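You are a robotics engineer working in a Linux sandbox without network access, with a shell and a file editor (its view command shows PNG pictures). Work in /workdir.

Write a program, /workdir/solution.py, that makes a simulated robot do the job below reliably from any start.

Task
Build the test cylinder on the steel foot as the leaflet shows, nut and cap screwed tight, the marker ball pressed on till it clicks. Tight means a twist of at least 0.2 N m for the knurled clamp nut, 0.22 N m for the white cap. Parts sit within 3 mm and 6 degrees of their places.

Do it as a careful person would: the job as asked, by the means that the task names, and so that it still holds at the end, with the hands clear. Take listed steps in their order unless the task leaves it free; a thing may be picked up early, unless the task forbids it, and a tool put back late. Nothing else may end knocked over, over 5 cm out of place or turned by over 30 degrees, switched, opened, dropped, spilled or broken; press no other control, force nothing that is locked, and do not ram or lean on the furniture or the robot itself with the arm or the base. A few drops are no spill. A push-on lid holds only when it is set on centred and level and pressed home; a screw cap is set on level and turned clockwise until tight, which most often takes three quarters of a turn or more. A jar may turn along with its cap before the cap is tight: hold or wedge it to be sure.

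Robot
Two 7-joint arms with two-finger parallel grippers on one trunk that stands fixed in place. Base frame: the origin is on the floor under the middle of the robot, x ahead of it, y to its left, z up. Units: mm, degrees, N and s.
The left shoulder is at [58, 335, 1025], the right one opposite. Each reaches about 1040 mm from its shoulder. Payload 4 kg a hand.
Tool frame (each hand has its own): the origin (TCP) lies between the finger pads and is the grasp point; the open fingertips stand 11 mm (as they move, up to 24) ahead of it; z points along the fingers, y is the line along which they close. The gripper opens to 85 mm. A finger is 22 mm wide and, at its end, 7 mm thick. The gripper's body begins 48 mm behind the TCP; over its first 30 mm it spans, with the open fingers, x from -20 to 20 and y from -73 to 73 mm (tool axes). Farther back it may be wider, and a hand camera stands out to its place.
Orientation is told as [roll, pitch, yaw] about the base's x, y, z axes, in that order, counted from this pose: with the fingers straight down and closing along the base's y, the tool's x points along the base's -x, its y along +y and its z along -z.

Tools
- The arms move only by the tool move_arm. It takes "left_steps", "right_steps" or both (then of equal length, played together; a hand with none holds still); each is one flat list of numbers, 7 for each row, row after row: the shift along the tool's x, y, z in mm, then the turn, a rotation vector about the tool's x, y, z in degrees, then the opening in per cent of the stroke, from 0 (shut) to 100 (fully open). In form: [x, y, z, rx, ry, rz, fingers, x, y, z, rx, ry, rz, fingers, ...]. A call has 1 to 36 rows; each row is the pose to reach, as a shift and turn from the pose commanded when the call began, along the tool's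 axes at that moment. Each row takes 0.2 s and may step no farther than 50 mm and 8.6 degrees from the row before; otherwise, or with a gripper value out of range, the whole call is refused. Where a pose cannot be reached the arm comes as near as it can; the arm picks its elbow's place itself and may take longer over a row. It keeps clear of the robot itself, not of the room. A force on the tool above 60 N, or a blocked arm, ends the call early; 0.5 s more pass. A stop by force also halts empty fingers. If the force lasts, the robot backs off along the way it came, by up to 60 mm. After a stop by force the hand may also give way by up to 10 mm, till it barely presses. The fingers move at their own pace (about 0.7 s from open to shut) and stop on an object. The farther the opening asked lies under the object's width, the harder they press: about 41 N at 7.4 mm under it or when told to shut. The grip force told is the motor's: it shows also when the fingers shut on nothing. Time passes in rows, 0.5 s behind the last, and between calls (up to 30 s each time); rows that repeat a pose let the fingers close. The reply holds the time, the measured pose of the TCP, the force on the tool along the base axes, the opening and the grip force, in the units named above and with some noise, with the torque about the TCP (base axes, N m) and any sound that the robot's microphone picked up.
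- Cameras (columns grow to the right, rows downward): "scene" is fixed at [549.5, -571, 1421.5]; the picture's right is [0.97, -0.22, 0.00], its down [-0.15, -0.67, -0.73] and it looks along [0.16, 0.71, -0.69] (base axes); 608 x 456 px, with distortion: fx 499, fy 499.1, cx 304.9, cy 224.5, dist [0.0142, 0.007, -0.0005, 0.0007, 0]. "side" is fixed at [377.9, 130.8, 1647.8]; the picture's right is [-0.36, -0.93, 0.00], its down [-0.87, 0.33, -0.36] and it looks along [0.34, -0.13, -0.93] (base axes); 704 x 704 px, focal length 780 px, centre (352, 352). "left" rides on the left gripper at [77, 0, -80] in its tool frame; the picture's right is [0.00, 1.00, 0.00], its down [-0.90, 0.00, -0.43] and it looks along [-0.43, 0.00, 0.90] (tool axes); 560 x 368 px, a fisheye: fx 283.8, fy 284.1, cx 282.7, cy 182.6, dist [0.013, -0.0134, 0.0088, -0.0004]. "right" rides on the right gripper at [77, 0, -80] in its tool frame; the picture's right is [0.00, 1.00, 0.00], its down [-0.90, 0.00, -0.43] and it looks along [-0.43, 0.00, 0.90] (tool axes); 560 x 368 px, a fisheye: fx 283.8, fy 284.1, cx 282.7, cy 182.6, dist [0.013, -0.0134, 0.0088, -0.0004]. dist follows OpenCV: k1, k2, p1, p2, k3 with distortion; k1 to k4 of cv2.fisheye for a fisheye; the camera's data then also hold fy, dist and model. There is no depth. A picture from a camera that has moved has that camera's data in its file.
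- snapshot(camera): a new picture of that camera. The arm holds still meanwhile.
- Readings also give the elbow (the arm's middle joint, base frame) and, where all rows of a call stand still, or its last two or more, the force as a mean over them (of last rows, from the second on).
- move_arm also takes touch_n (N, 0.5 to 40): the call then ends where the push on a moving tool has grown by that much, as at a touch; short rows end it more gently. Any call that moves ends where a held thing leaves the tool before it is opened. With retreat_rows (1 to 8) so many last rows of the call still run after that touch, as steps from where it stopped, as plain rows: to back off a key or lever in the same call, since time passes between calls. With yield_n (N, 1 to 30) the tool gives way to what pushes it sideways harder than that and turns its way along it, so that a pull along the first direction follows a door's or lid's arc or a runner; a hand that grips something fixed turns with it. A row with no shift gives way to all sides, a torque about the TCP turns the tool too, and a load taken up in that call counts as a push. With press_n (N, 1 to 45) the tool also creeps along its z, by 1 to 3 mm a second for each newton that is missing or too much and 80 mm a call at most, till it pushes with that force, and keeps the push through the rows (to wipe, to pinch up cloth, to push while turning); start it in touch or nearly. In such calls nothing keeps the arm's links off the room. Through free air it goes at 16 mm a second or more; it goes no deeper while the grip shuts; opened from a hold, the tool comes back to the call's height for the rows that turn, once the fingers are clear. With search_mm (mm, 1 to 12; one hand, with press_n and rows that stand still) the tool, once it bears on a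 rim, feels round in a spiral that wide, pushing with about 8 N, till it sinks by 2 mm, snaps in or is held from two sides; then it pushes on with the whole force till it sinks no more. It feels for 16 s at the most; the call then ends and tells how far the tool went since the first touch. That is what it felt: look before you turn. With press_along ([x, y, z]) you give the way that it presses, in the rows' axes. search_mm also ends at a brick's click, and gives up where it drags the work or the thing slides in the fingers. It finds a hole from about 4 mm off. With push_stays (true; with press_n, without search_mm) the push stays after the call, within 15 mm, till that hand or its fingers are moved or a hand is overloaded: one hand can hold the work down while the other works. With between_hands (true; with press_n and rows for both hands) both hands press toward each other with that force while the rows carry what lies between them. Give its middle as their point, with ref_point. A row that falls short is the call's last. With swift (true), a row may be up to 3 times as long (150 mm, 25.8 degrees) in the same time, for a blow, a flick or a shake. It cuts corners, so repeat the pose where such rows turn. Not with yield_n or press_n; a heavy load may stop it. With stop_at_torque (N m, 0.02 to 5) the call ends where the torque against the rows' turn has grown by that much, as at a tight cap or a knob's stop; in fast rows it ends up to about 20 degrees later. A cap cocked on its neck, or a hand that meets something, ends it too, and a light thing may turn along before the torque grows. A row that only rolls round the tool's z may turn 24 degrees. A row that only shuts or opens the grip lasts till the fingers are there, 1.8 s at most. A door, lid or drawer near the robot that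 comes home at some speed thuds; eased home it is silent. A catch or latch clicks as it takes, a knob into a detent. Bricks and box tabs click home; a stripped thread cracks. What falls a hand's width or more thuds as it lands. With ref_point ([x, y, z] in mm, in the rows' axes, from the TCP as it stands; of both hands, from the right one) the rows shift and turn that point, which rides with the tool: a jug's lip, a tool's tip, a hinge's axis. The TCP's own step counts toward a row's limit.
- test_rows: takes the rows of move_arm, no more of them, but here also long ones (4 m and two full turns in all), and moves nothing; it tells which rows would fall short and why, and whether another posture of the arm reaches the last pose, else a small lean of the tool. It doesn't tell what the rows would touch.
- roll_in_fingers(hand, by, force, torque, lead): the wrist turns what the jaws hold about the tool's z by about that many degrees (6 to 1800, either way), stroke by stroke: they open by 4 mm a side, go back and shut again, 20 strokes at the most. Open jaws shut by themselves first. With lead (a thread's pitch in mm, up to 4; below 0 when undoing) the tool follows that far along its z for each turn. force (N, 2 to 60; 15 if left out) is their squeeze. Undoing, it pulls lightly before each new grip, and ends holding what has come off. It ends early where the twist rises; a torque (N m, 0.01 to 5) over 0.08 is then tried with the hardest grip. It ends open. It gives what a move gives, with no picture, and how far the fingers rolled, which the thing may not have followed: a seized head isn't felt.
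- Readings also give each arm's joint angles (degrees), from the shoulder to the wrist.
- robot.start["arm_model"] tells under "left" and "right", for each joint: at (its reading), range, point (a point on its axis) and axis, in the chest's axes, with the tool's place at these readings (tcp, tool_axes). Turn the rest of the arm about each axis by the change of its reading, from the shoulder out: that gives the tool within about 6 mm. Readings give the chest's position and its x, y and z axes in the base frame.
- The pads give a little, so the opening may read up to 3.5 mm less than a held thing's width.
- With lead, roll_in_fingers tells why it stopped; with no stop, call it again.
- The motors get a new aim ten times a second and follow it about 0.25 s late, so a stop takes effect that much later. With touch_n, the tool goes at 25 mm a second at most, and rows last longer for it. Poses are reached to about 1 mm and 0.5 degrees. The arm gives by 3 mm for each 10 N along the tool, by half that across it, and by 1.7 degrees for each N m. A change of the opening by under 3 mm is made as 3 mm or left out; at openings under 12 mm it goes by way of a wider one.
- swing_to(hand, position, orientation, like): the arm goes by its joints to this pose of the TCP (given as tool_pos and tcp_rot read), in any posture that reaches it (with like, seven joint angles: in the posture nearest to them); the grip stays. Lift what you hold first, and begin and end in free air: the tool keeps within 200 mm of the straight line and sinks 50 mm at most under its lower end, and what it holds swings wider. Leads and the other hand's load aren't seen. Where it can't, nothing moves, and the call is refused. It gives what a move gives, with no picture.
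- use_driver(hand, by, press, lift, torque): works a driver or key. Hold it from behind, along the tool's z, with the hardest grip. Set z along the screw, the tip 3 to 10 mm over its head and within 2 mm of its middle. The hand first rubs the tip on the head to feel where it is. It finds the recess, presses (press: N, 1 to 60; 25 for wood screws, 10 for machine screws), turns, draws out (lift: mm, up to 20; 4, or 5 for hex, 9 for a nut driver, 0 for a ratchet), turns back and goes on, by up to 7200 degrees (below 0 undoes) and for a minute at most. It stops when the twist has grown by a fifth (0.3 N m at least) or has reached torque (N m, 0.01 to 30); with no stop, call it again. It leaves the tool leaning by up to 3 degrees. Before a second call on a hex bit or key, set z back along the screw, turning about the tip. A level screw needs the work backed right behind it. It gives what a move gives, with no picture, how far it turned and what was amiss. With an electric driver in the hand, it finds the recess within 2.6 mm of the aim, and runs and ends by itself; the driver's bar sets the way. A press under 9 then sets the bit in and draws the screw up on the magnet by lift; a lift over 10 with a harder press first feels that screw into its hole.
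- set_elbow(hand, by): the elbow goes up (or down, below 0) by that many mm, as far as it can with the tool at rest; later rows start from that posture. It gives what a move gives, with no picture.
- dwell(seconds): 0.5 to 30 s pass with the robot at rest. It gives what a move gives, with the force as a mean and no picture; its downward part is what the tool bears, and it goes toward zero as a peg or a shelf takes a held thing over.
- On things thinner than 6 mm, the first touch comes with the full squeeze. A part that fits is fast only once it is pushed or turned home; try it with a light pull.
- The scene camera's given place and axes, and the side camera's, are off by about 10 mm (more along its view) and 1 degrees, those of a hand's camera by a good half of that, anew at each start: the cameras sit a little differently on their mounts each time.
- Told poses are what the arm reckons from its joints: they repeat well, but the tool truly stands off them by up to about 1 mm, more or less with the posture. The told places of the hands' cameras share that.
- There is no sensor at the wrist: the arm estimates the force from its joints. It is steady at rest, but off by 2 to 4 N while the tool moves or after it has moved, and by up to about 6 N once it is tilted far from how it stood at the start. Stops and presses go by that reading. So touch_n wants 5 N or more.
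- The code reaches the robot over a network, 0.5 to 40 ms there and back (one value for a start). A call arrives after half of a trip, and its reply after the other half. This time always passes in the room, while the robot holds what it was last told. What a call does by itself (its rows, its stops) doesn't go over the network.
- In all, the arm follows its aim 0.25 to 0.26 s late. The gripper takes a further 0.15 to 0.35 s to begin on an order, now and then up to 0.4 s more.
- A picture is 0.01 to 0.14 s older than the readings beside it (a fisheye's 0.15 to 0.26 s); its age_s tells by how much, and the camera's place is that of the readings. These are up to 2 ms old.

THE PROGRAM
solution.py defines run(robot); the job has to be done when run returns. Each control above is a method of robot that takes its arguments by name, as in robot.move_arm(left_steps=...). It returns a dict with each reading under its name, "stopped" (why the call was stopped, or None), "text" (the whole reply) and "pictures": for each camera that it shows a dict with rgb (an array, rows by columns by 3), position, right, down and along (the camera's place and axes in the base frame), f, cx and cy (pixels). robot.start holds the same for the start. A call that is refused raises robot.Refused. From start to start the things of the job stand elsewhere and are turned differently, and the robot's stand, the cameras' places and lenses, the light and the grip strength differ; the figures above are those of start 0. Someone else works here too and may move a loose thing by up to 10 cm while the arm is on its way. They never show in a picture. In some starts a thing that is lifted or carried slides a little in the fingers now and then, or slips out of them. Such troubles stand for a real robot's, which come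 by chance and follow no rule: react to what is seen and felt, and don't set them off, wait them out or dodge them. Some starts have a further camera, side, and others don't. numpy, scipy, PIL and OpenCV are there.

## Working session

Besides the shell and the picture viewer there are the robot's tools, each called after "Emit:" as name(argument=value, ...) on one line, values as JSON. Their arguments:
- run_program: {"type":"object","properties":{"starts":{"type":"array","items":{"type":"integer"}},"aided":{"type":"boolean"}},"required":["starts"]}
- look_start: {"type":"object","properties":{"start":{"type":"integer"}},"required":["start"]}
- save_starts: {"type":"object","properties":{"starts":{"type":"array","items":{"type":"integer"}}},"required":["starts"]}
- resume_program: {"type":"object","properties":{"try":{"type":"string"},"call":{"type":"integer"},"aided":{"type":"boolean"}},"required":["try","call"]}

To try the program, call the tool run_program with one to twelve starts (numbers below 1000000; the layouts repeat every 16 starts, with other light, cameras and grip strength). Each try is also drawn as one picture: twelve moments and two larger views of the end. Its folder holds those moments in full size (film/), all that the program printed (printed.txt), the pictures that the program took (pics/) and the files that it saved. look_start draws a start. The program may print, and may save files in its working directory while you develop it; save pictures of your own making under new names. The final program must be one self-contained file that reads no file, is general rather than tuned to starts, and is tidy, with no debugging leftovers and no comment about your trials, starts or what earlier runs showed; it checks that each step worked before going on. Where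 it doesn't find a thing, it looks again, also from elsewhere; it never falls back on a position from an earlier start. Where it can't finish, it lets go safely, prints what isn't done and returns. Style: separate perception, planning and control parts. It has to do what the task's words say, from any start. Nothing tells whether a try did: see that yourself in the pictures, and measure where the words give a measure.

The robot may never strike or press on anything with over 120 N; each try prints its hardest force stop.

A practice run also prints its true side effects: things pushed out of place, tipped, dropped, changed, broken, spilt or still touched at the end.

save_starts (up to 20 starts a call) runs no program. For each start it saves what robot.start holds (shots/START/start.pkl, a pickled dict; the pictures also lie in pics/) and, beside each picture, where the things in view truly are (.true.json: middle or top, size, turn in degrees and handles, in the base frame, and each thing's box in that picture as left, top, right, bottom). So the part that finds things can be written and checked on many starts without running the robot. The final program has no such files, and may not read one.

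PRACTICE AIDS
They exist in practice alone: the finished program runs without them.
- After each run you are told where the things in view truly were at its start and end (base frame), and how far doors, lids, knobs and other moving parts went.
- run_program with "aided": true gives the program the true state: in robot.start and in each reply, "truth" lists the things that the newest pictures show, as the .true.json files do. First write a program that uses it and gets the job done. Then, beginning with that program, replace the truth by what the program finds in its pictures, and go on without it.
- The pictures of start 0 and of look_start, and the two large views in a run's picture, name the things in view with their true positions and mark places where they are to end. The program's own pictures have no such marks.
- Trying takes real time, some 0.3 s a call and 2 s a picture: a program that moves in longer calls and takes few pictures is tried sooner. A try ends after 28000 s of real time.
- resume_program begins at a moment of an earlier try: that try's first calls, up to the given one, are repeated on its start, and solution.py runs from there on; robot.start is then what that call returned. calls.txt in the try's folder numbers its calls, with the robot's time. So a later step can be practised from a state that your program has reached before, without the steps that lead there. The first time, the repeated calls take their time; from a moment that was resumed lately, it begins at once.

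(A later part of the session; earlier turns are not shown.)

View /tmp/a.png

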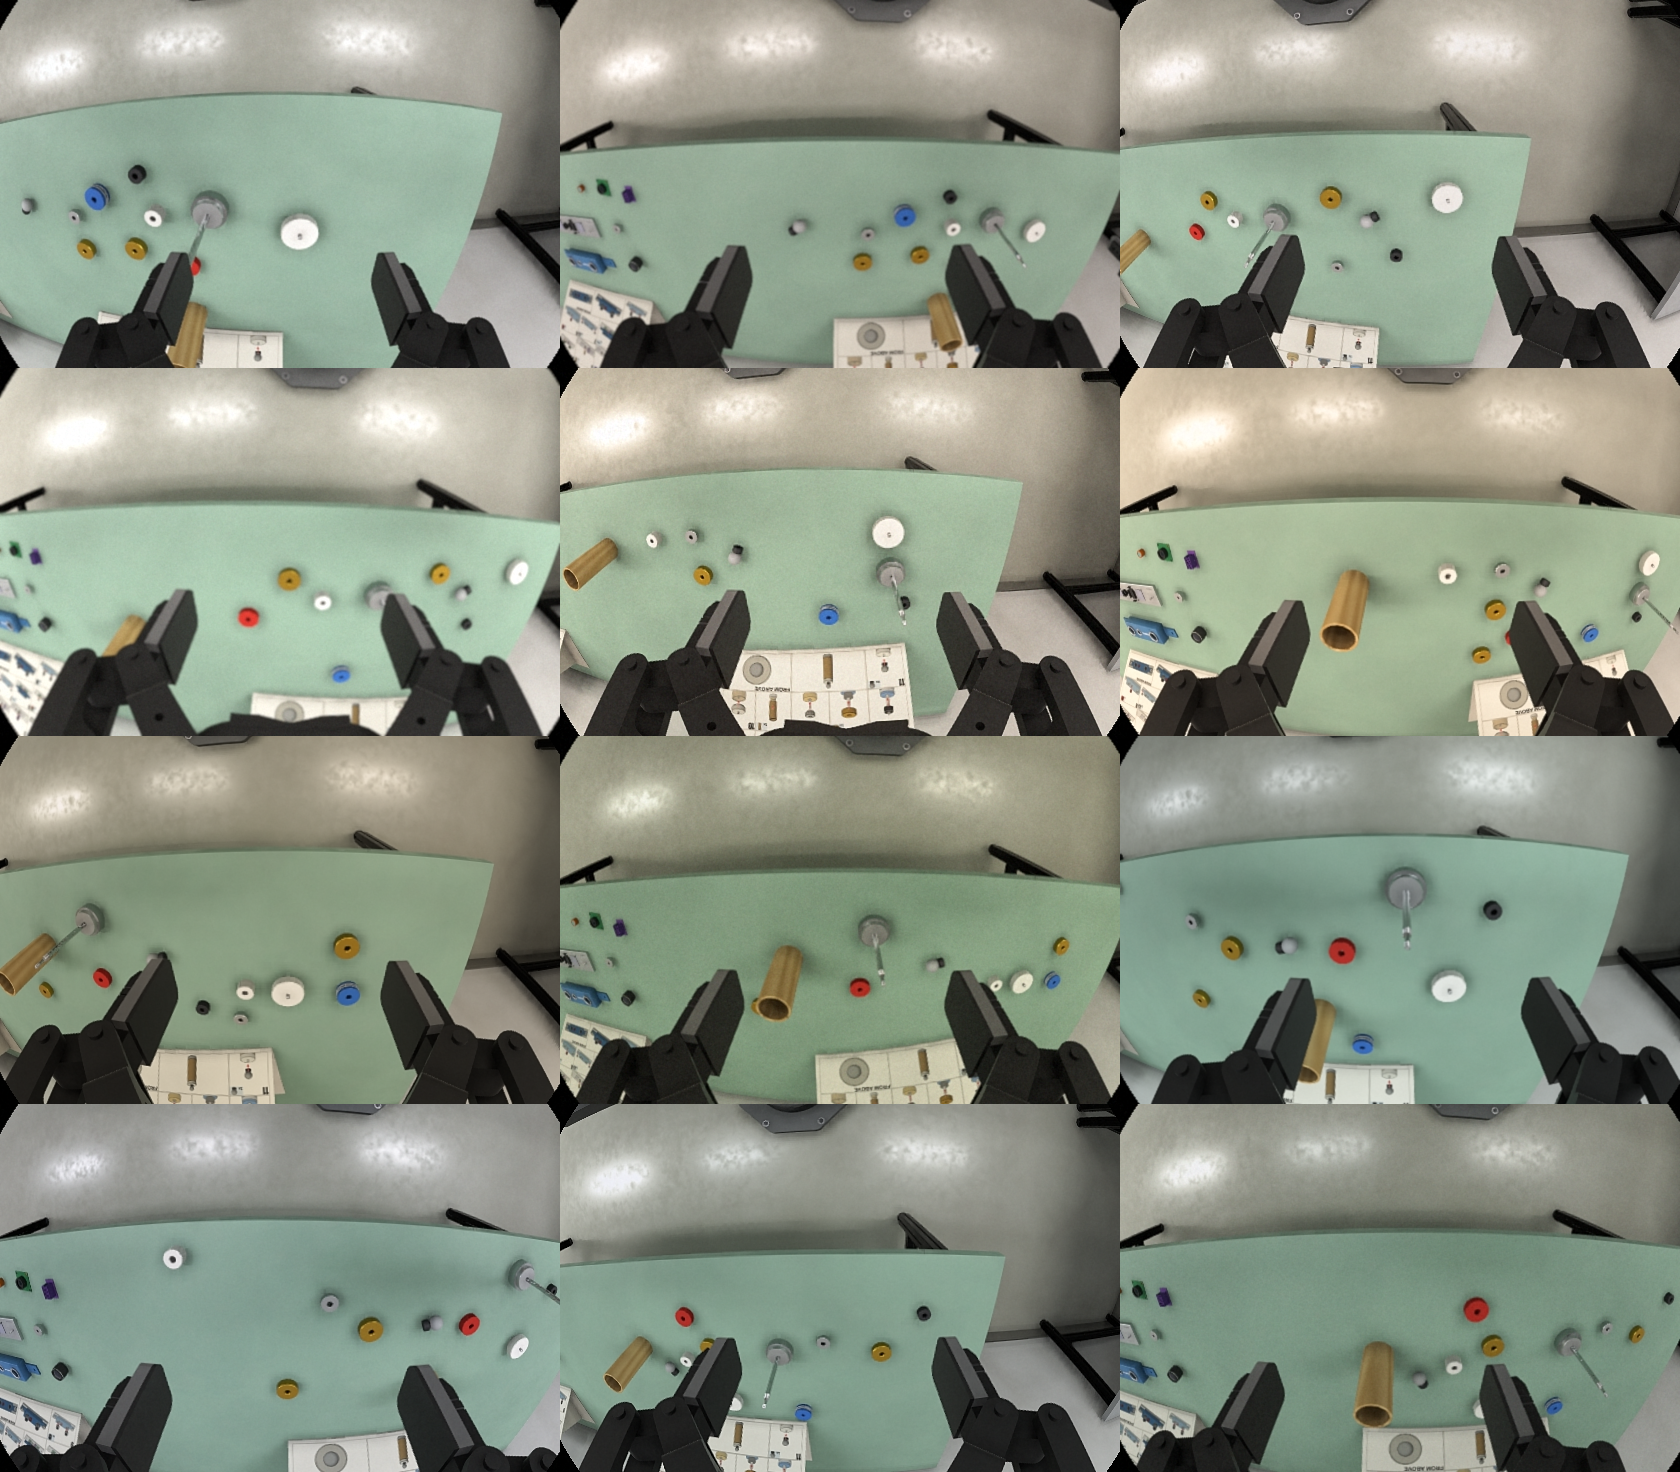

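```bash
cd /workdir; cat > /tmp/cam.py <<'E'
import pickle, numpy as np
from scipy.spatial.transform import Rotation as Ro
np.set_printoptions(precision=3,suppress=True,linewidth=200)
R0=np.diag([-1.,1,-1])
for s in range(16):
    st=pickle.load(open(f'shots/{s}/start.pkl','rb'))
    for h in ('left','right'):
        R=Ro.from_euler('xyz',st[h+'_tcp_rot'],degrees=True).as_matrix()@R0
        p=st['pictures'][h]
        print(s,h,R.T@(p['position']-st[h+'_tool_pos']),R.T@p['along'],R.T@p['right'],p['f'],p['cx'],p['cy'],p['dist'],p['rgb'].shape,p['model'])
    print('    scene',st['pictures']['scene']['position'],st['pictures']['scene']['f'],st['pictures']['scene']['rgb'].shape,'side',st['pictures']['side']['position'], st['left_joint angles'], st['right_joint angles'])
E
python3 /tmp/cam.py
```

```text
0 left [ 76.6   0.6 -80. ] [-0.43  -0.     0.903] [-0.001  1.    -0.   ] 283.8 282.7 182.6 [ 0.013 -0.013  0.009 -0.   ] (368, 560, 3) fisheye
0 right [ 76.998  -0.769 -79.3  ] [-0.431  0.     0.902] [ 0.  1. -0.] 283.8 282.7 182.6 [ 0.013 -0.013  0.009 -0.   ] (368, 560, 3) fisheye
    scene [ 549.5 -571.  1421.5] 499.0 (456, 608, 3) side [ 377.9  130.8 1647.8] [-25.7, 41.7, -67.4, 81.0, 38.3, 82.2, 138.7] [-3.0, 18.6, -41.0, 79.1, 12.1, 86.7, 142.6]
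1 left [ 77.062  -0.565 -79.835] [-0.429  0.     0.903] [-0.  1. -0.] 283.8 282.7 182.6 [ 0.013 -0.013  0.009 -0.   ] (368, 560, 3) fisheye
1 right [ 76.801   0.766 -79.4  ] [-0.43   0.001  0.903] [ 0.001  1.    -0.001] 283.8 282.7 182.6 [ 0.013 -0.013  0.009 -0.   ] (368, 560, 3) fisheye
    scene [ 234.1 -632.3 1408. ] 602.5 (456, 608, 3) side [ 773.3 -109.9 1812.4] [-45.9, 39.3, -95.5, 84.4, 39.6, 97.7, 135.2] [15.9, 21.9, -22.8, 77.8, 8.4, 81.9, 141.5]
2 left [ 76.7   0.6 -80. ] [-0.432 -0.001  0.902] [-0.001  1.     0.   ] 283.8 282.7 182.6 [ 0.013 -0.013  0.009 -0.   ] (368, 560, 3) fisheye
2 right [ 77.3  -0.7 -79.2] [-0.432 -0.001  0.902] [-0.002  1.     0.001] 283.8 282.7 182.6 [ 0.013 -0.013  0.009 -0.   ] (368, 560, 3) fisheye
    scene [ 454.5  746.3 1494.5] 560.4 (456, 608, 3) side [ 404.8  -81.7 1711.8] [39.6, 24.0, 66.1, 79.3, -21.9, 90.4, -155.7] [21.2, 22.1, -16.6, 76.0, 6.3, 82.7, 142.5]
3 left [ 77.56   -0.1   -80.035] [-0.431  0.001  0.903] [-0.001  1.    -0.002] 283.8 282.7 182.6 [ 0.013 -0.013  0.009 -0.   ] (368, 560, 3) fisheye
3 right [ 76.301   0.267 -79.2  ] [-0.431  0.002  0.902] [ 0.     1.    -0.002] 283.8 282.7 182.6 [ 0.013 -0.013  0.009 -0.   ] (368, 560, 3) fisheye
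    scene [  411.5 -1006.1  1503.5] 613.2 (456, 608, 3) side [ 707.    34.7 1768.4] [-8.8, 21.1, -29.3, 86.7, 10.5, 74.9, 158.5] [6.3, 19.3, -31.2, 78.5, 9.9, 84.9, 142.9]
4 left [ 77.301   0.665 -79.8  ] [-0.431 -0.     0.902] [0. 1. 0.] 283.8 282.7 182.6 [ 0.013 -0.013  0.009 -0.   ] (368, 560, 3) fisheye
4 right [ 76.261  -0.533 -79.333] [-0.43  -0.001  0.903] [0.    1.    0.001] 283.8 282.7 182.6 [ 0.013 -0.013  0.009 -0.   ] (368, 560, 3) fisheye
    scene [ 494.5 -600.6 1648.5] 466.6 (456, 608, 3) side [ 885.2   23.5 1801.9] [-10.3, 32.1, -48.7, 79.5, 24.0, 79.0, 141.6] [-26.4, 32.0, -65.2, 83.5, 29.0, 82.8, 141.0]
5 left [ 76.499  -0.534 -80.2  ] [-0.43   0.     0.903] [-0.001  1.    -0.001] 283.8 282.7 182.6 [ 0.013 -0.013  0.009 -0.   ] (368, 560, 3) fisheye
5 right [ 77.264   0.765 -79.035] [-0.429  0.001  0.903] [-0.001  1.    -0.002] 283.8 282.7 182.6 [ 0.013 -0.013  0.009 -0.   ] (368, 560, 3) fisheye
    scene [ 783.6 -464.5 1601. ] 445.9 (456, 608, 3) side [ 475.   236.3 1708.5] [-1.0, 13.4, -30.3, 84.8, 6.7, 83.6, 150.7] [-33.1, 33.1, -72.7, 85.6, 31.6, 84.3, 140.1]
6 left [ 76.761   0.4   -79.734] [-0.431 -0.003  0.902] [-0.002  1.     0.002] 283.8 282.7 182.6 [ 0.013 -0.013  0.009 -0.   ] (368, 560, 3) fisheye
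6 right [ 77.461  -0.597 -79.236] [-0.431 -0.003  0.902] [-0.001  1.     0.002] 283.8 282.7 182.6 [ 0.013 -0.013  0.009 -0.   ] (368, 560, 3) fisheye
    scene [ 516.1  693.7 1391.9] 528.2 (456, 608, 3) side [ 367.3 -163.4 2033.8] [-41.8, 26.5, -72.7, 85.0, 25.3, 86.8, 149.5] [-16.0, 31.0, -51.0, 84.9, 24.4, 75.6, 143.0]
7 left [ 76.741   0.866 -80.066] [-0.431 -0.001  0.902] [-0.001  1.     0.   ] 283.8 282.7 182.6 [ 0.013 -0.013  0.009 -0.   ] (368, 560, 3) fisheye
7 right [ 76.962  -1.    -79.034] [-0.43  -0.001  0.903] [-0.002  1.     0.   ] 283.8 282.7 182.6 [ 0.013 -0.013  0.009 -0.   ] (368, 560, 3) fisheye
    scene [ 364.  -964.1 1558. ] 613.2 (456, 608, 3) side [ 456.9   62.4 1758.5] [-7.2, 29.8, -39.5, 83.6, 19.2, 73.6, 146.0] [-21.8, 33.3, -61.7, 83.3, 29.3, 80.7, 139.4]
8 left [ 77.4     0.025 -79.9  ] [-0.429  0.     0.903] [-0.001  1.    -0.   ] 283.8 282.7 182.6 [ 0.013 -0.013  0.009 -0.   ] (368, 560, 3) fisheye
8 right [ 76.2    -0.033 -79.4  ] [-0.43   0.     0.903] [ 0.  1. -0.] 283.8 282.7 182.6 [ 0.013 -0.013  0.009 -0.   ] (368, 560, 3) fisheye
    scene [ 552.9 -599.1 1468.4] 511.7 (456, 608, 3) side [ 410.   -38.7 1742.8] [-1.7, 21.5, -43.3, 80.5, 14.6, 83.7, 138.9] [-41.4, 36.6, -83.4, 89.2, 36.4, 86.7, 137.1]
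9 left [ 77.3  -0.7 -80.1] [-0.432 -0.001  0.902] [-0.     1.     0.001] 283.8 282.7 182.6 [ 0.013 -0.013  0.009 -0.   ] (368, 560, 3) fisheye
9 right [ 76.702   0.966 -78.8  ] [-0.431 -0.001  0.902] [0.001 1.    0.001] 283.8 282.7 182.6 [ 0.013 -0.013  0.009 -0.   ] (368, 560, 3) fisheye
    scene [ 217.8 -663.1 1350.3] 501.0 (456, 608, 3) side [ 436.1  108.3 1782.7] [-32.1, 43.3, -74.7, 84.7, 41.7, 83.5, 136.9] [4.3, 18.1, -31.8, 79.1, 9.4, 85.4, 144.4]
10 left [ 76.4   0.2 -80. ] [-0.43   0.001  0.903] [ 0.     1.    -0.001] 283.8 282.7 182.6 [ 0.013 -0.013  0.009 -0.   ] (368, 560, 3) fisheye
10 right [ 77.361  -0.232 -79.436] [-0.43   0.     0.903] [ 0.001  1.    -0.   ] 283.8 282.7 182.6 [ 0.013 -0.013  0.009 -0.   ] (368, 560, 3) fisheye
    scene [ 380.   739.5 1414.8] 605.2 (456, 608, 3) side [ 452.5 -147.5 1757. ] [0.1, 15.8, -33.1, 80.9, 8.6, 85.9, 147.2] [-1.5, 19.8, -39.1, 85.8, 12.6, 78.7, 141.5]
11 left [ 76.5    -0.839 -79.899] [-0.432  0.001  0.902] [-0.001  1.    -0.001] 283.8 282.7 182.6 [ 0.013 -0.013  0.009 -0.   ] (368, 560, 3) fisheye
11 right [ 77.801   0.564 -79.1  ] [-0.431  0.001  0.902] [ 0.001  1.    -0.001] 283.8 282.7 182.6 [ 0.013 -0.013  0.009 -0.   ] (368, 560, 3) fisheye
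    scene [ 484.7 -887.1 1768. ] 613.2 (456, 608, 3) side [ 492.2  -60.9 1759.2] [17.3, 22.0, -21.8, 75.3, 8.0, 84.1, 141.5] [-46.3, 37.3, -87.7, 91.3, 37.3, 87.5, 137.3]
12 left [ 77.501  -0.465 -79.7  ] [-0.429 -0.002  0.903] [-0.001  1.     0.001] 283.8 282.7 182.6 [ 0.013 -0.013  0.009 -0.   ] (368, 560, 3) fisheye
12 right [ 76.1   0.1 -79.1] [-0.43  -0.001  0.903] [0.    1.    0.001] 283.8 282.7 182.6 [ 0.013 -0.013  0.009 -0.   ] (368, 560, 3) fisheye
    scene [ 333.5  945.9 1676. ] 613.2 (456, 608, 3) side [ 459.4  147.8 1801.2] [-41.6, 30.1, -72.6, 93.2, 29.3, 78.6, 145.1] [7.9, 23.2, -33.0, 83.2, 12.7, 77.3, 138.5]
13 left [ 76.361  -0.439 -79.833] [-0.429  0.002  0.903] [-0.001  1.    -0.002] 283.8 282.7 182.6 [ 0.013 -0.013  0.009 -0.   ] (368, 560, 3) fisheye
13 right [ 77.5   0.9 -79.1] [-0.429  0.     0.903] [-0.001  1.    -0.   ] 283.8 282.7 182.6 [ 0.013 -0.013  0.009 -0.   ] (368, 560, 3) fisheye
    scene [ 275.3 -824.  1573.5] 613.2 (456, 608, 3) side [ 272.9  185.5 1714.5] [44.2, 23.4, 69.6, 91.3, -22.3, 80.8, -152.5] [8.7, 34.7, -30.8, 70.9, 17.3, 78.9, 141.7]
14 left [ 76.501   0.266 -79.7  ] [-0.429  0.001  0.903] [-0.     1.    -0.001] 283.8 282.7 182.6 [ 0.013 -0.013  0.009 -0.   ] (368, 560, 3) fisheye
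14 right [ 77.562   0.    -79.335] [-0.429  0.     0.903] [-0.  1. -0.] 283.8 282.7 182.6 [ 0.013 -0.013  0.009 -0.   ] (368, 560, 3) fisheye
    scene [ 533.7  795.5 1476. ] 550.3 (456, 608, 3) side [ 476.   231.7 1742.5] [2.6, 11.3, 27.0, 89.2, -5.2, 80.7, -155.2] [42.5, 17.2, -1.7, 79.4, 0.6, 83.4, 135.9]
15 left [ 76.1     0.106 -79.7  ] [-0.43   0.     0.903] [0.001 1.    0.   ] 283.8 282.7 182.6 [ 0.013 -0.013  0.009 -0.   ] (368, 560, 3) fisheye
15 right [ 77.9    -0.338 -79.1  ] [-0.43   0.     0.903] [-0.001  1.    -0.   ] 283.8 282.7 182.6 [ 0.013 -0.013  0.009 -0.   ] (368, 560, 3) fisheye
    scene [ 615.1  806.7 1437. ] 468.7 (456, 608, 3) side [ 407.6   36.3 1911.7] [-54.2, 33.6, -90.8, 90.5, 33.7, 90.1, 143.3] [-3.4, 25.3, 42.3, 71.6, -16.6, 89.1, -136.9]
```

```bash
cd /workdir; python3 -c "
from PIL import Image
W=Image.new('RGB',(1800,1100))
W.paste(Image.open('shots/6/pics/000_scene.png').crop((380,0,608,280)).resize((228*4,280*4),Image.LANCZOS),(0,0))
W.paste(Image.open('shots/8/pics/000_scene.png').crop((40,90,268,370)).resize((228*4,280*4),Image.LANCZOS),(912,0))
W.save('/tmp/a.png')"
```

```text
(no output)
```

View /tmp/a.png

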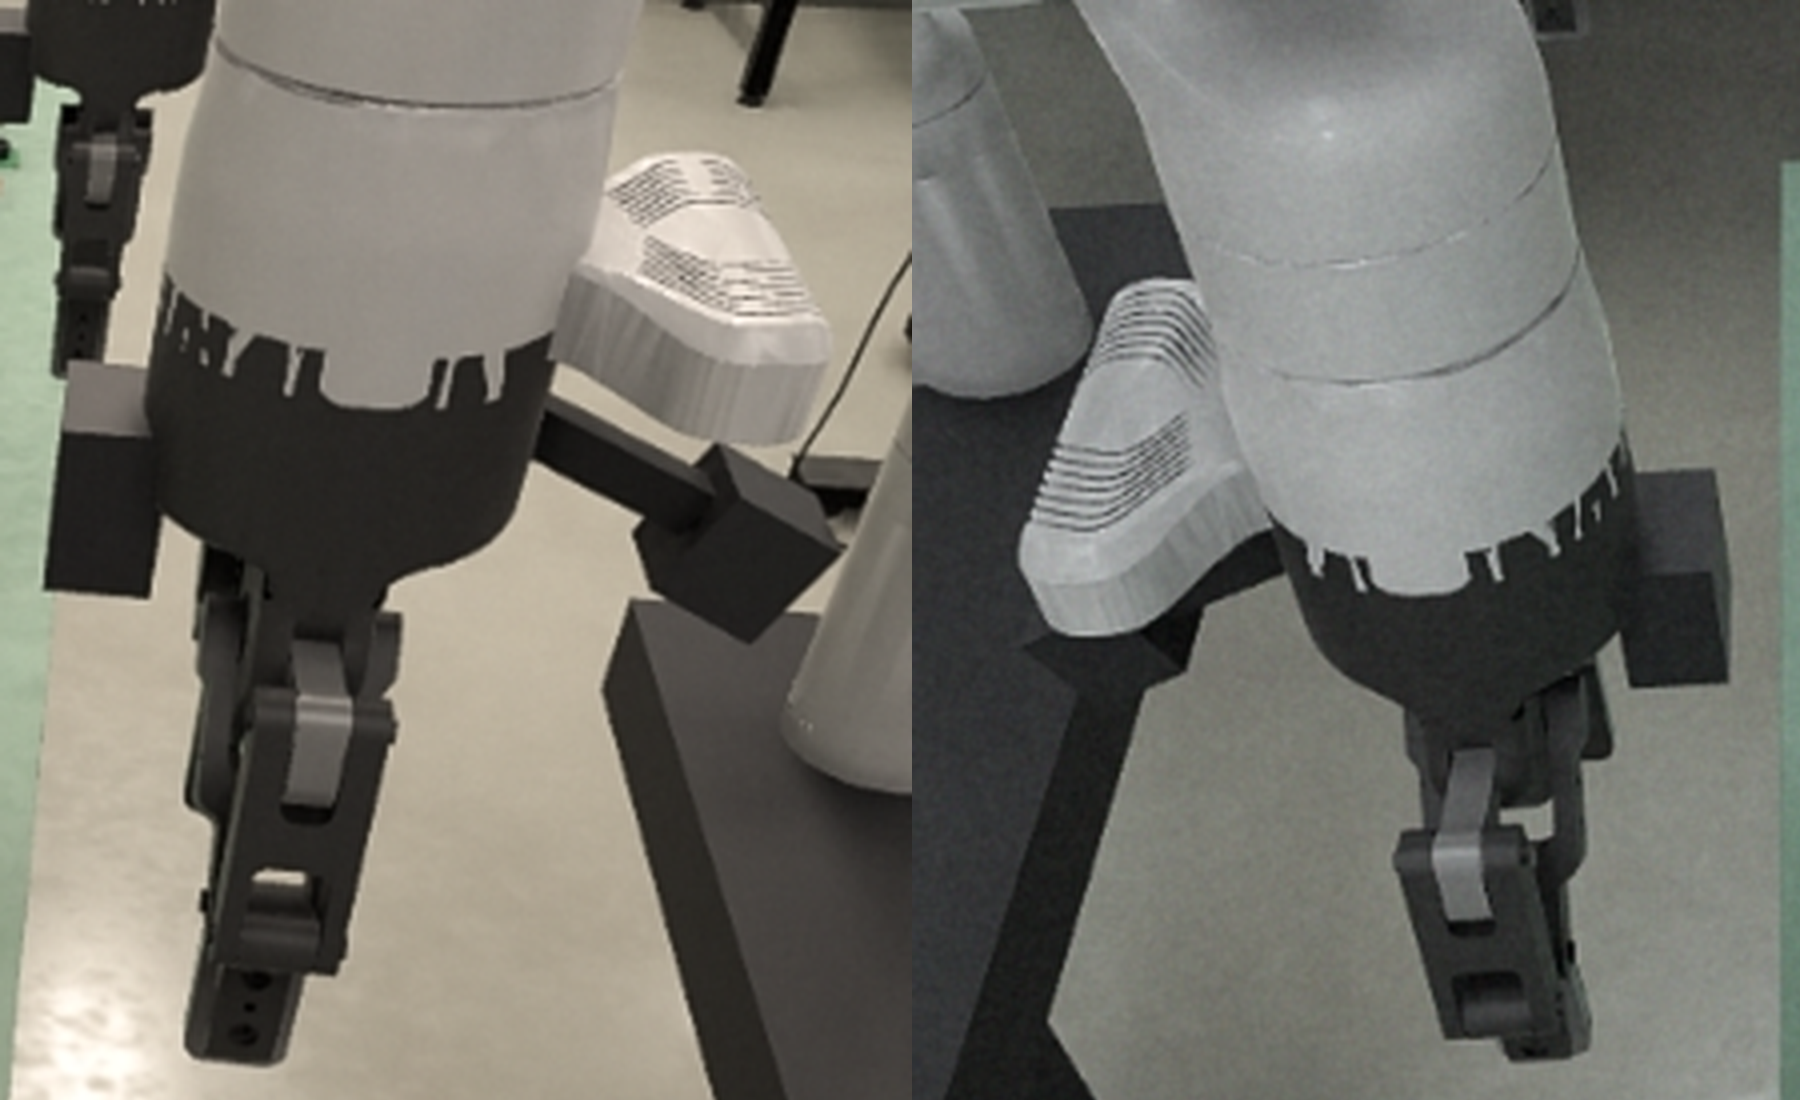

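```bash
mkdir -p /workdir/dev; cd /workdir/dev; cat > xlib.py <<'E'
import numpy as np, time, pickle
from scipy.spatial.transform import Rotation as Ro
np.set_printoptions(precision=2,suppress=True,linewidth=200)
R0=np.diag([-1.,1,-1])
def rot(rpy): return Ro.from_euler('xyz',rpy,degrees=True).as_matrix()@R0
def rpy(R): return Ro.from_matrix(R@R0).as_euler('xyz',degrees=True)
def lean(head,tilt):
    h=np.array([np.cos(np.radians(head)),np.sin(np.radians(head)),0]);u=np.array([0,0,1.])
    c,s=np.cos(np.radians(tilt)),np.sin(np.radians(tilt))
    x=c*h+s*u; z=s*h-c*u
    return np.column_stack([x,np.cross(z,x),z])
class X:
    def __init__(s,robot):
        s.r=robot; s.last=robot.start; s.g={h:min(100,robot.start[h+'_width']/.85) for h in ('left','right')}; s.n=0; s.log=[]
    def pose(s,h): return np.array(s.last[h+'_tool_pos']),rot(s.last[h+'_tcp_rot'])
    def call(s,name,show=False,**k):
        t=time.time(); r=getattr(s.r,name)(**k)
        if 'left_tool_pos' in r: s.last=r
        if show: print(name,round(time.time()-t,2),'pics',list(r.get('pictures',{})),r['text'])
        elif r.get('stopped'): print(name,'STOPPED',r['stopped'])
        return r
    def rows(s,h,p,R,g,v=45,w=8,hold=0):
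        p0,Ra=s.pose(h); d=Ra.T@(np.array(p,float)-p0); rv=np.degrees(Ro.from_matrix(Ra.T@R).as_rotvec())
        n=max(1,int(np.ceil(max(np.linalg.norm(d)/v,np.linalg.norm(rv)/w))))
        return [[*(d*f),*(rv*f),g] for f in list(np.arange(1,n+1)/n)+[1]*hold]
    def go(s,h,p=None,R=None,g=None,v=45,w=8,hold=0,show=False,**k):
        if g is not None: s.g[h]=g
        p0,Ra=s.pose(h)
        p=p0 if p is None else p; R=Ra if R is None else R
        while True:
            rows=s.rows(h,p,R,s.g[h],v,w,hold)
            r=s.call('move_arm',show=show,**{h+'_steps':[float(a) for b in rows[:36] for a in b]},**k)
            if len(rows)<=36 or r.get('stopped'): return r
    def rel(s,h,d,**k): return s.go(h,s.pose(h)[0]+np.array(d),**k)
    def grip(s,h,g,show=False):
        s.g[h]=g; return s.call('move_arm',show=show,**{h+'_steps':[0,0,0,0,0,0,g]})
    def st(s,h,tag=''):
        r=s.last; print(tag,h,'t',r['time_s'],'p',r[h+'_tool_pos'],'rot',r[h+'_tcp_rot'],'F',r[h+'_force'],'T',r[h+'_torque'],'w',r[h+'_width'],'gf',r[h+'_gripper_force'],'q',r[h+'_joint angles'],r.get('stopped'))
    def snap(s,cam,tag='',show=False):
        r=s.call('snapshot',show=show,camera=cam); s.n+=1
        d={k:v for k,v in r.items()}; d['tag']=tag; d['cam']=cam
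        pickle.dump(d,open(f'v{s.n:03d}.pkl','wb'))
        return r
def truth(r,name,i=0):
    T=[t for t in r['truth'] if t['name']==name]
    return T[i]
E
cat > e1.py <<'E'
def run(robot):
    x=X(robot); S=robot.start
    print([k for k in S]); print(S['truth'] if 'truth' in S else None)
    x.go('right',[450,-200,1050],lean(100,0),show=True)
    x.go('right',[450,-200,1050],lean(30,0)); x.st('right')
    x.go('left',[480,350,1050],lean(-100,0)); x.st('left')
    x.go('left',[500,350,1050],lean(-20,0)); x.st('left')
    r=x.snap('right',show=True); print(list(r))
    # leaflet
    x.go('left',[860,200,1000],lean(-20,70)); x.st('left'); x.snap('left','leaflet')
    x.go('left',[640,330,1000],lean(-20,55)); x.st('left')
    # foot from side
    x.go('left',[620,200,850],lean(-60,85)); x.st('left'); x.snap('left','rod')
    x.go('left',[635,170,850],lean(-60,85)); x.st('left'); x.snap('left','rod')
    x.go('left',[620,200,900],lean(-60,55)); x.st('left'); x.snap('left','rod')
    x.go('left',[620,215,785],lean(-60,55)); x.st('left'); x.snap('left','rod')
    x.go('left',[660,273,790],lean(-60,55)); x.st('left'); x.snap('left','cap')
    x.go('left',[600,330,950],lean(-60,55))
    x.go('right',[600,-250,900],lean(20,55)); x.st('right')
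    x.go('right',[640,-235,785],lean(20,55)); x.st('right'); x.snap('right','ball')
    x.go('right',[600,-250,785],lean(20,55)); x.st('right'); x.snap('right','ball')
    x.go('right',[600,-120,790],lean(20,55)); x.st('right'); x.snap('right','nut')
    x.go('right',[660,-100,790],lean(20,55)); x.st('right'); x.snap('right','nut')
    # look at the right hand from the side with the left
    x.go('right',[600,-100,1000],lean(0,55)); x.st('right')
    x.go('left',[530,100,1100],lean(-90,115)); x.st('left'); x.snap('left','hand')
    x.grip('right',45,show=True); x.snap('left','hand'); x.snap('right','own')
    x.grip('right',0); x.snap('left','hand'); x.snap('right','own')
    x.snap('scene'); x.snap('side')
E
cat xlib.py e1.py > ../solution.py
```

```text
(no output)
```

Emit:
run_program(starts=[0], aided=true)

```text
start 0: the program ran to its end; ended at 38 s after 39 calls; force stops 0; side effects: none; picture: runs/002_start0/film.png
truly, at the start (base frame, mm): steel foot middle [648.0, 148.0, 817.0], turned 130.0 degrees; brass weight middle [729.0, 7.0, 747.0], turned -65.0 degrees; white spacer middle [660.0, 62.0, 750.0], turned 167.0 degrees; red damper middle [757.0, 97.0, 747.0], turned -140.0 degrees; blue logger middle [631.0, -37.0, 750.0], turned -18.0 degrees; black spacer middle [595.0, 46.0, 747.0], turned -153.0 degrees; brass weight middle [743.0, -109.0, 747.0], turned -175.0 degrees; wooden sleeve middle [885.0, 80.0, 808.0], turned -164.0 degrees; knurled clamp nut middle [670.0, -102.0, 747.0], turned -149.0 degrees; white cap middle [681.0, 273.0, 755.0], turned 77.0 degrees; marker ball middle [655.0, -231.0, 752.0], turned -47.0 degrees
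truly, at the end (base frame, mm): steel foot middle [648.0, 148.0, 817.0], turned 130.0 degrees; brass weight middle [729.0, 7.0, 747.0], turned -65.0 degrees; white spacer middle [660.0, 62.0, 750.0], turned 167.0 degrees; red damper middle [757.0, 97.0, 747.0], turned -140.0 degrees; blue logger middle [631.0, -37.0, 750.0], turned -18.0 degrees; black spacer middle [595.0, 46.0, 747.0], turned -153.0 degrees; brass weight middle [743.0, -109.0, 747.0], turned -175.0 degrees; wooden sleeve middle [885.0, 80.0, 808.0], turned -164.0 degrees; knurled clamp nut middle [670.0, -102.0, 747.0], turned -149.0 degrees; white cap middle [681.0, 273.0, 755.0], turned 77.0 degrees; marker ball middle [655.0, -231.0, 752.0], turned -47.0 degrees
 [0.2, 1.6, 1.7] T [-0.01, -0.09, 0.09] w 85.2 gf 0.0 q [-34.8, 46.9, -35.4, 106.1, 115.0, -29.7, -49.9] None
 left t 21.2 p [620.3, 215.5, 784.2] rot [-0.3, 54.9, 119.6] F [-0.5, 2.1, 1.3] T [-0.12, -0.2, 0.23] w 85.2 gf 0.1 q [-38.7, 64.9, -39.1, 105.0, 109.6, -20.7, -29.5] None
 left t 22.2 p [659.8, 272.7, 791.3] rot [-0.5, 54.8, 119.3] F [-1.6, 1.8, -0.1] T [-0.43, -0.33, 0.34] w 85.2 gf 0.0 q [-35.8, 62.3, -27.8, 94.0, 119.7, -35.1, -42.9] None
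 right t 26.1 p [600.4, -251.2, 900.3] rot [0.8, 55.1, -159.4] F [0.5, 1.8, 0.7] T [-0.24, 0.17, -0.25] w 85.2 gf 0.1 q [-31.3, 40.1, -41.2, 132.5, -2.4, -36.5, 32.5] None
 right t 27.4 p [639.1, -234.5, 784.5] rot [-0.4, 55.0, -160.3] F [0.5, 0.0, 0.8] T [-0.02, 0.11, -0.26] w 85.2 gf 0.0 q [-23.6, 60.9, -34.2, 125.1, 1.8, -48.9, 36.7] None
 right t 28.2 p [600.6, -249.3, 786.1] rot [-0.4, 55.0, -160.3] F [2.1, 0.4, -0.2] T [-0.13, 0.22, -0.03] w 85.2 gf 0.1 q [-26.3, 60.8, -33.5, 132.1, 4.6, -54.5, 36.5] None
 right t 29.4 p [599.7, -120.0, 788.7] rot [0.6, 55.1, -159.5] F [1.6, 0.1, 0.8] T [-0.12, 0.22, -0.19] w 85.2 gf 0.0 q [-4.7, 61.7, -37.2, 128.0, -16.4, -62.5, 37.6] None
 right t 30.5 p [660.4, -100.7, 789.7] rot [0.1, 54.7, -159.9] F [1.3, 2.0, 0.7] T [-0.31, 0.22, -0.24] w 85.2 gf 0.2 q [-4.0, 61.4, -36.9, 116.2, -19.1, -50.8, 41.2] None
 right t 32.4 p [599.5, -100.3, 999.8] rot [-0.7, 55.0, 179.4] F [1.6, 1.4, 0.2] T [-0.2, 0.22, -0.27] w 85.2 gf 0.0 q [12.1, 27.0, -35.7, 115.8, -76.5, -46.5, 56.4] None
 left t 34.7 p [531.2, 100.6, 1101.3] rot [179.2, 64.9, -90.7] F [-1.7, 5.2, -1.1] T [-0.06, -0.18, 0.17] w 85.2 gf 0.1 q [-36.6, 71.3, -51.6, 99.4, 110.3, -74.1, -31.2] None
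move_arm 1.09 pics [] time_s: 36.1
left_tool_pos: [530.8, 100.7, 1100.7]
left_tcp_rot: [179.1, 65.1, -90.8]
left_force: [-1.7, 5.4, -1.0]
left_mean force: [-1.7, 5.35, -0.94]
left_torque: [-0.14, -0.12, 0.27]
left_width: 85.2
left_gripper_force: 0.1
left_joint angles: [-36.6, 71.2, -51.6, 99.5, 110.3, -74.0, -31.2]
left_elbow: [374.0, 572.8, 1164.9]
right_tool_pos: [599.6, -100.3, 999.5]
right_tcp_rot: [-0.7, 55.0, 179.4]
right_force: [2.4, 1.7, 0.1]
right_mean force: [2.44, 1.72, 0.05]
right_torque: [-0.16, 0.31, -0.39]
right_width: 38.4
right_gripper_force: 0.1
right_joint angles: [12.1, 27.0, -35.7, 115.8, -76.5, -46.5, 56.4]
right_elbow: [245.0, -297.1, 1401.0]
right joints allow a turn about the tool's z of: [240.0, -120.0]
chest position: [0.1, 0.1, 1024.8]
chest axes: [[1.0, 0.0, 0.0], [0.0, 1.0, 0.0], [0.0, 0.0, 1.0]]
```

```bash
cd /workdir; ls runs/002_start0 runs/002_start0/*/; head -c 5000 runs/002_start0/printed.txt | tail -c 3000; cat runs/002_start0/calls.txt | head -20
```

```text
runs/002_start0:
calls.txt
film
film.png
pics
printed.txt
solution.py
v001.pkl
v002.pkl
v003.pkl
v004.pkl
v005.pkl
v006.pkl
v007.pkl
v008.pkl
v009.pkl
v010.pkl
v011.pkl
v012.pkl
v013.pkl
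v014.pkl
v015.pkl
v016.pkl
v017.pkl
v018.pkl

runs/002_start0/film/:
00_0s.png
01_8s.png
02_8s.png
03_13s.png
04_18s.png
05_24s.png
06_24s.png
07_29s.png
08_35s.png
09_38s.png
10_38s.png
11_38s.png

runs/002_start0/pics/:
000_left.json
000_left.png
000_right.json
000_right.png
000_scene.json
000_scene.png
000_side.json
000_side.png
006_right.json
006_right.png
009_left.json
009_left.png
012_left.json
012_left.png
015_left.json
015_left.png
017_left.json
017_left.png
019_left.json
019_left.png
021_left.json
021_left.png
026_right.json
026_right.png
028_right.json
028_right.png
031_right.json
031_right.png
033_right.json
033_right.png
037_left.json
037_left.png
039_left.json
039_left.png
040_right.json
040_right.png
042_left.json
042_left.png
043_right.json
043_right.png
044_scene.json
044_scene.png
045_side.json
045_side.png
4.5]
left_tcp_rot: [0.0, 0.0, 0.0]
left_force: [-0.1, 0.0, 0.0]
left_torque: [-0.04, 0.01, 0.08]
left_width: 85.2
left_gripper_force: 0.0
left_joint angles: [-25.7, 41.8, -67.4, 81.0, 38.4, 82.3, 138.7]
left_elbow: [305.1, 458.0, 1342.8]
right_tool_pos: [450.9, -199.7, 1050.5]
right_tcp_rot: [-0.1, 0.1, -80.1]
right_force: [0.2, 1.5, 0.1]
right_torque: [-0.25, 0.03, -0.09]
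right_width: 85.2
right_gripper_force: 0.1
right_joint angles: [0.3, 16.3, -24.0, 88.0, 6.6, 77.1, 75.0]
right_elbow: [176.2, -334.9, 1429.1]
right joints allow a turn about the tool's z of: [260.0, -150.0]
chest position: [0.1, 0.1, 1024.8]
chest axes: [[1.0, 0.0, 0.0], [0.0, 1.0, 0.0], [0.0, 0.0, 1.0]]
 right t 5.0 p [449.5, -200.0, 1049.8] rot [-0.1, 0.1, -149.8] F [0.9, 0.7, -0.8] T [-0.02, 0.21, -0.01] w 85.2 gf 0.1 q [8.9, 15.0, -12.2, 88.7, 3.1, 76.6, 8.8] None
 left t 7.7 p [480.3, 350.4, 1050.5] rot [-0.1, -0.1, 80.4] F [-1.1, 0.8, -1.0] T [-0.32, -0.13, 0.23] w 85.2 gf 0.0 q [-38.1, 23.2, -52.0, 86.0, 18.5, 79.7, 84.8] None
 left t 10.3 p [499.6, 349.3, 1049.5] rot [0.3, -0.2, 159.7] F [-0.8, 0.9, -0.3] T [-0.37, 0.04, 0.19] w 85.2 gf 0.1 q [-25.0, 21.9, -32.9, 82.4, 11.7, 79.4, 12.1] None
snapshot 1.26 pics ['right'] taken
['stopped', 'text', 'taken', 'truth', 'pictures']
 left t 13.1 p [859.7, 200.0, 1000.0] rot [-0.2, 70.2, 159.7] F [-1.8, 4.9, 2.1] T [-0.35, -0.2, -0.19] w 85.2 gf 0.0 q [-12.3, 48.8, -26.8, 87.4, 16.7, -20.3, 7.9] None
 left t 15.0 p [640.6, 330.3, 1001.3] rot [-0.7, 55.0, 159.4] F [0.1, 3.0, 2.6] T [-0.26, 0.1, -0.03] w 85.2 gf 0.0 q [-51.7, 30.7, -51.9, 117.6, 33.1, -7.6, 0.5] None
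 left t 17.6 p [618.8, 198.9, 850.3] rot [5.9, 85.1, 125.9] F [-0.4, 4.3, 2.6] T [-0.08, 0.05, -0.1] w 85.2 gf 0.0 q [-53.2, 86.8, -54.2, 104.4, 111.5, -31.5, -12.8] None
 left t 18.3 p [635.8, 169.7, 850.0] rot [-2.9, 85.1, 117.1] F [-0.3, 4.0, 1.5] T [-0.22, -0.13, 0.0] w 85.2 gf 0.0 q [-49.6, 88.6, -56.8, 102.8, 107.7, -28.1, -9.1] None
 left t 19.9 p [619.7, 200.1, 900.3] rot [0.4, 55.0, 120.4] F [0.2, 1.6, 1.7] T [-0.01, -0.09, 0.09] w 85.2 gf 0.0 q [-34.8, 46.9, -35.4, 106.1, 115.0, -29.7, -49.9] None
 left t 21.2 p [620.3, 215.5, 784.2] rot [-0.3, 54.9, 119.6] F [-0.5, 2.1, 1.3] T [-0.12, -0.2, 0.23] w 85.2 gf 0.1 q [-38.7, 64.9, -39.1, 105.0, 109.6, -20.7, -29.5] None
 left t 22.2 p [659.8, 272.7, 791.3] rot [-0.5, 54.8, 119.3] F [-1.6, 1.8, -0.1] T [-0.43, -0.33, 0.34] w 85.2 gf 0.0 q [-35.8, 62.3, -27.8, 94.0, 119.7, -35.1, -42.9] None
 right t 26.1 p [600.4, -251.2, 900.3] rot [0.8, 55.1, -159.4] F [0.5, 1.8, 0.7] T [-0.24, 0.17, -0.25] w 85.2 gf 0.1 q [-31.3, 40.1, -41.2, 132.5, -2.4, -36.5, 32.5] None
 right t 27.4 p [639.1, -234.5, 784.5] rot [-0.4, 55.0, -160.3] F [0.5, 0.0, 0.8] T [-0.02, 0.11, -0.26] w 85.2 gf 0.0 q [-23.6, 60.9, -34.2, 125.1, 1.8, -48.9, 36.7] None
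 right t 28.2 p [600.6, -249.3, 786.1] rot [-0.4, 55.0, -160.3] F [2.1, 0.4, -0.2] T [-0.13, 0.22, -0.03] w 85.2 gf 0.1 q [-26.3, 60.8, -33.5, 132.1, 4.6, -54.5, 36.5] None
 right t 29.4 p1 2.6 s move_arm
2 5.0 s move_arm
3 7.7 s move_arm
4 10.3 s move_arm
5 10.3 s snapshot
6 13.1 s move_arm
7 13.1 s snapshot
8 15.0 s move_arm
9 17.6 s move_arm
10 17.6 s snapshot
11 18.3 s move_arm
12 18.4 s snapshot
13 19.9 s move_arm
14 20.0 s snapshot
15 21.2 s move_arm
16 21.2 s snapshot
17 22.2 s move_arm
18 22.2 s snapshot
19 23.5 s move_arm
20 26.1 s move_arm
```

View /workdir/runs/002_start0/film.png

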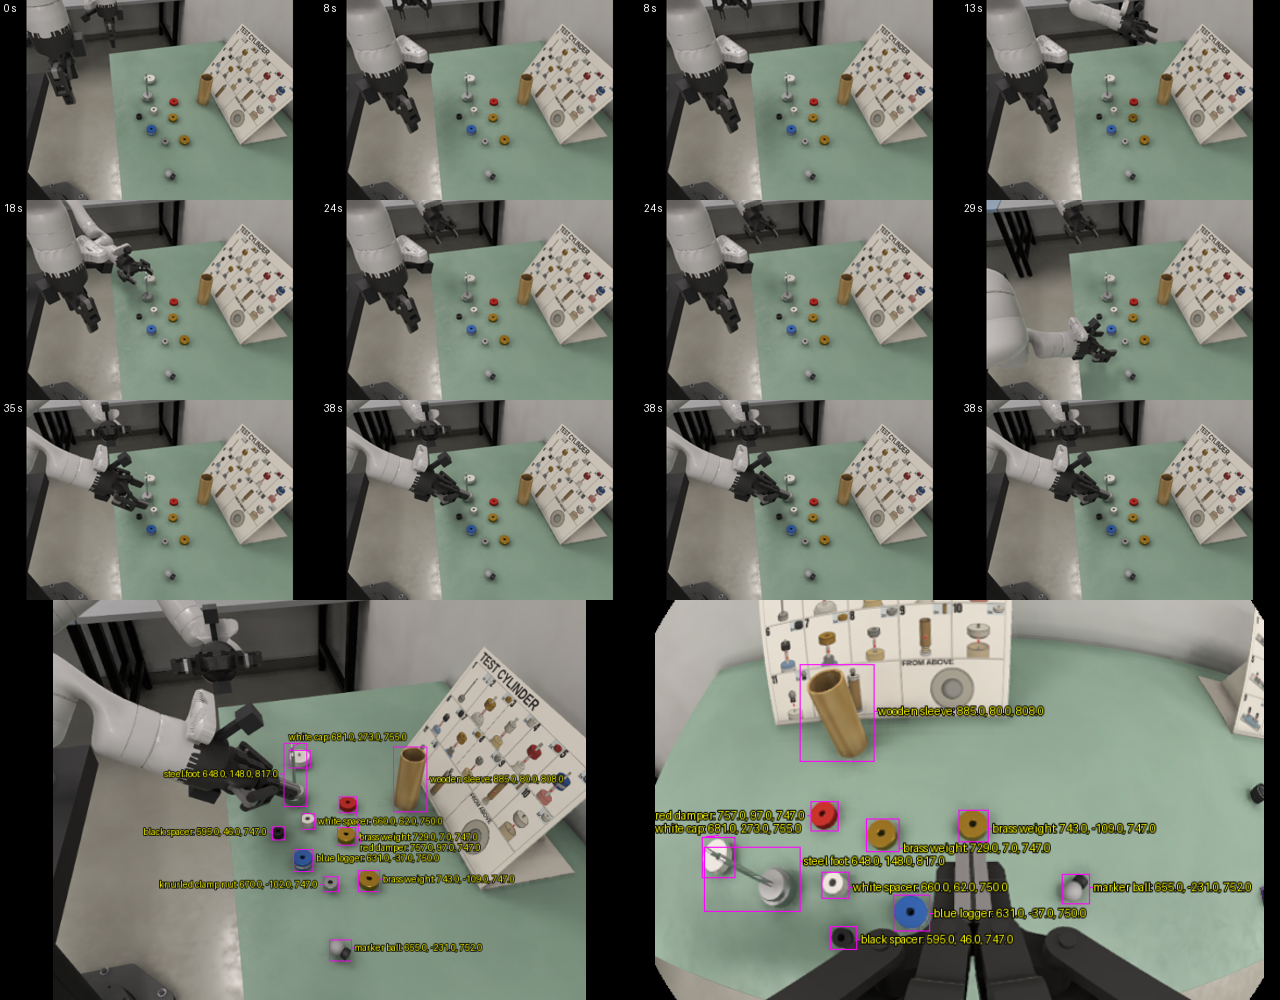

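```bash
cd /workdir; cat > dev/mont.py <<'E'
import sys,glob
from PIL import Image, ImageDraw
def mont(files,out,cols=3,scale=1.0,crop=None):
    ims=[Image.open(f).convert('RGB') for f in files]
    if crop: ims=[i.crop(crop) for i in ims]
    ims=[i.resize((int(i.width*scale),int(i.height*scale)),Image.LANCZOS) for i in ims]
    w=max(i.width for i in ims);h=max(i.height for i in ims)
    W=Image.new('RGB',(w*cols,h*((len(ims)+cols-1)//cols)))
    for k,i in enumerate(ims):
        ImageDraw.Draw(i).text((3,3),files[k].split('/')[-1],fill=(255,255,0))
        W.paste(i,(w*(k%cols),h*(k//cols)))
    W.save(out)
if __name__=='__main__':
    out=sys.argv[1];cols=int(sys.argv[2]);scale=float(sys.argv[3]);a=sys.argv[4:];crop=None
    if a[0].startswith('c='): crop=tuple(map(int,a[0][2:].split(',')));a=a[1:]
    mont(a,out,cols,scale,crop)
E
P=runs/002_start0/pics; python3 dev/mont.py /tmp/a.png 2 1.6 $P/009_left.png $P/012_left.png $P/015_left.png $P/017_left.png $P/019_left.png $P/021_left.png;  python3 dev/mont.py /tmp/b.png 2 1.6 $P/026_right.png $P/028_right.png $P/033_right.png $P/037_left.png $P/039_left.png $P/040_right.png
```

```text
(no output)
```

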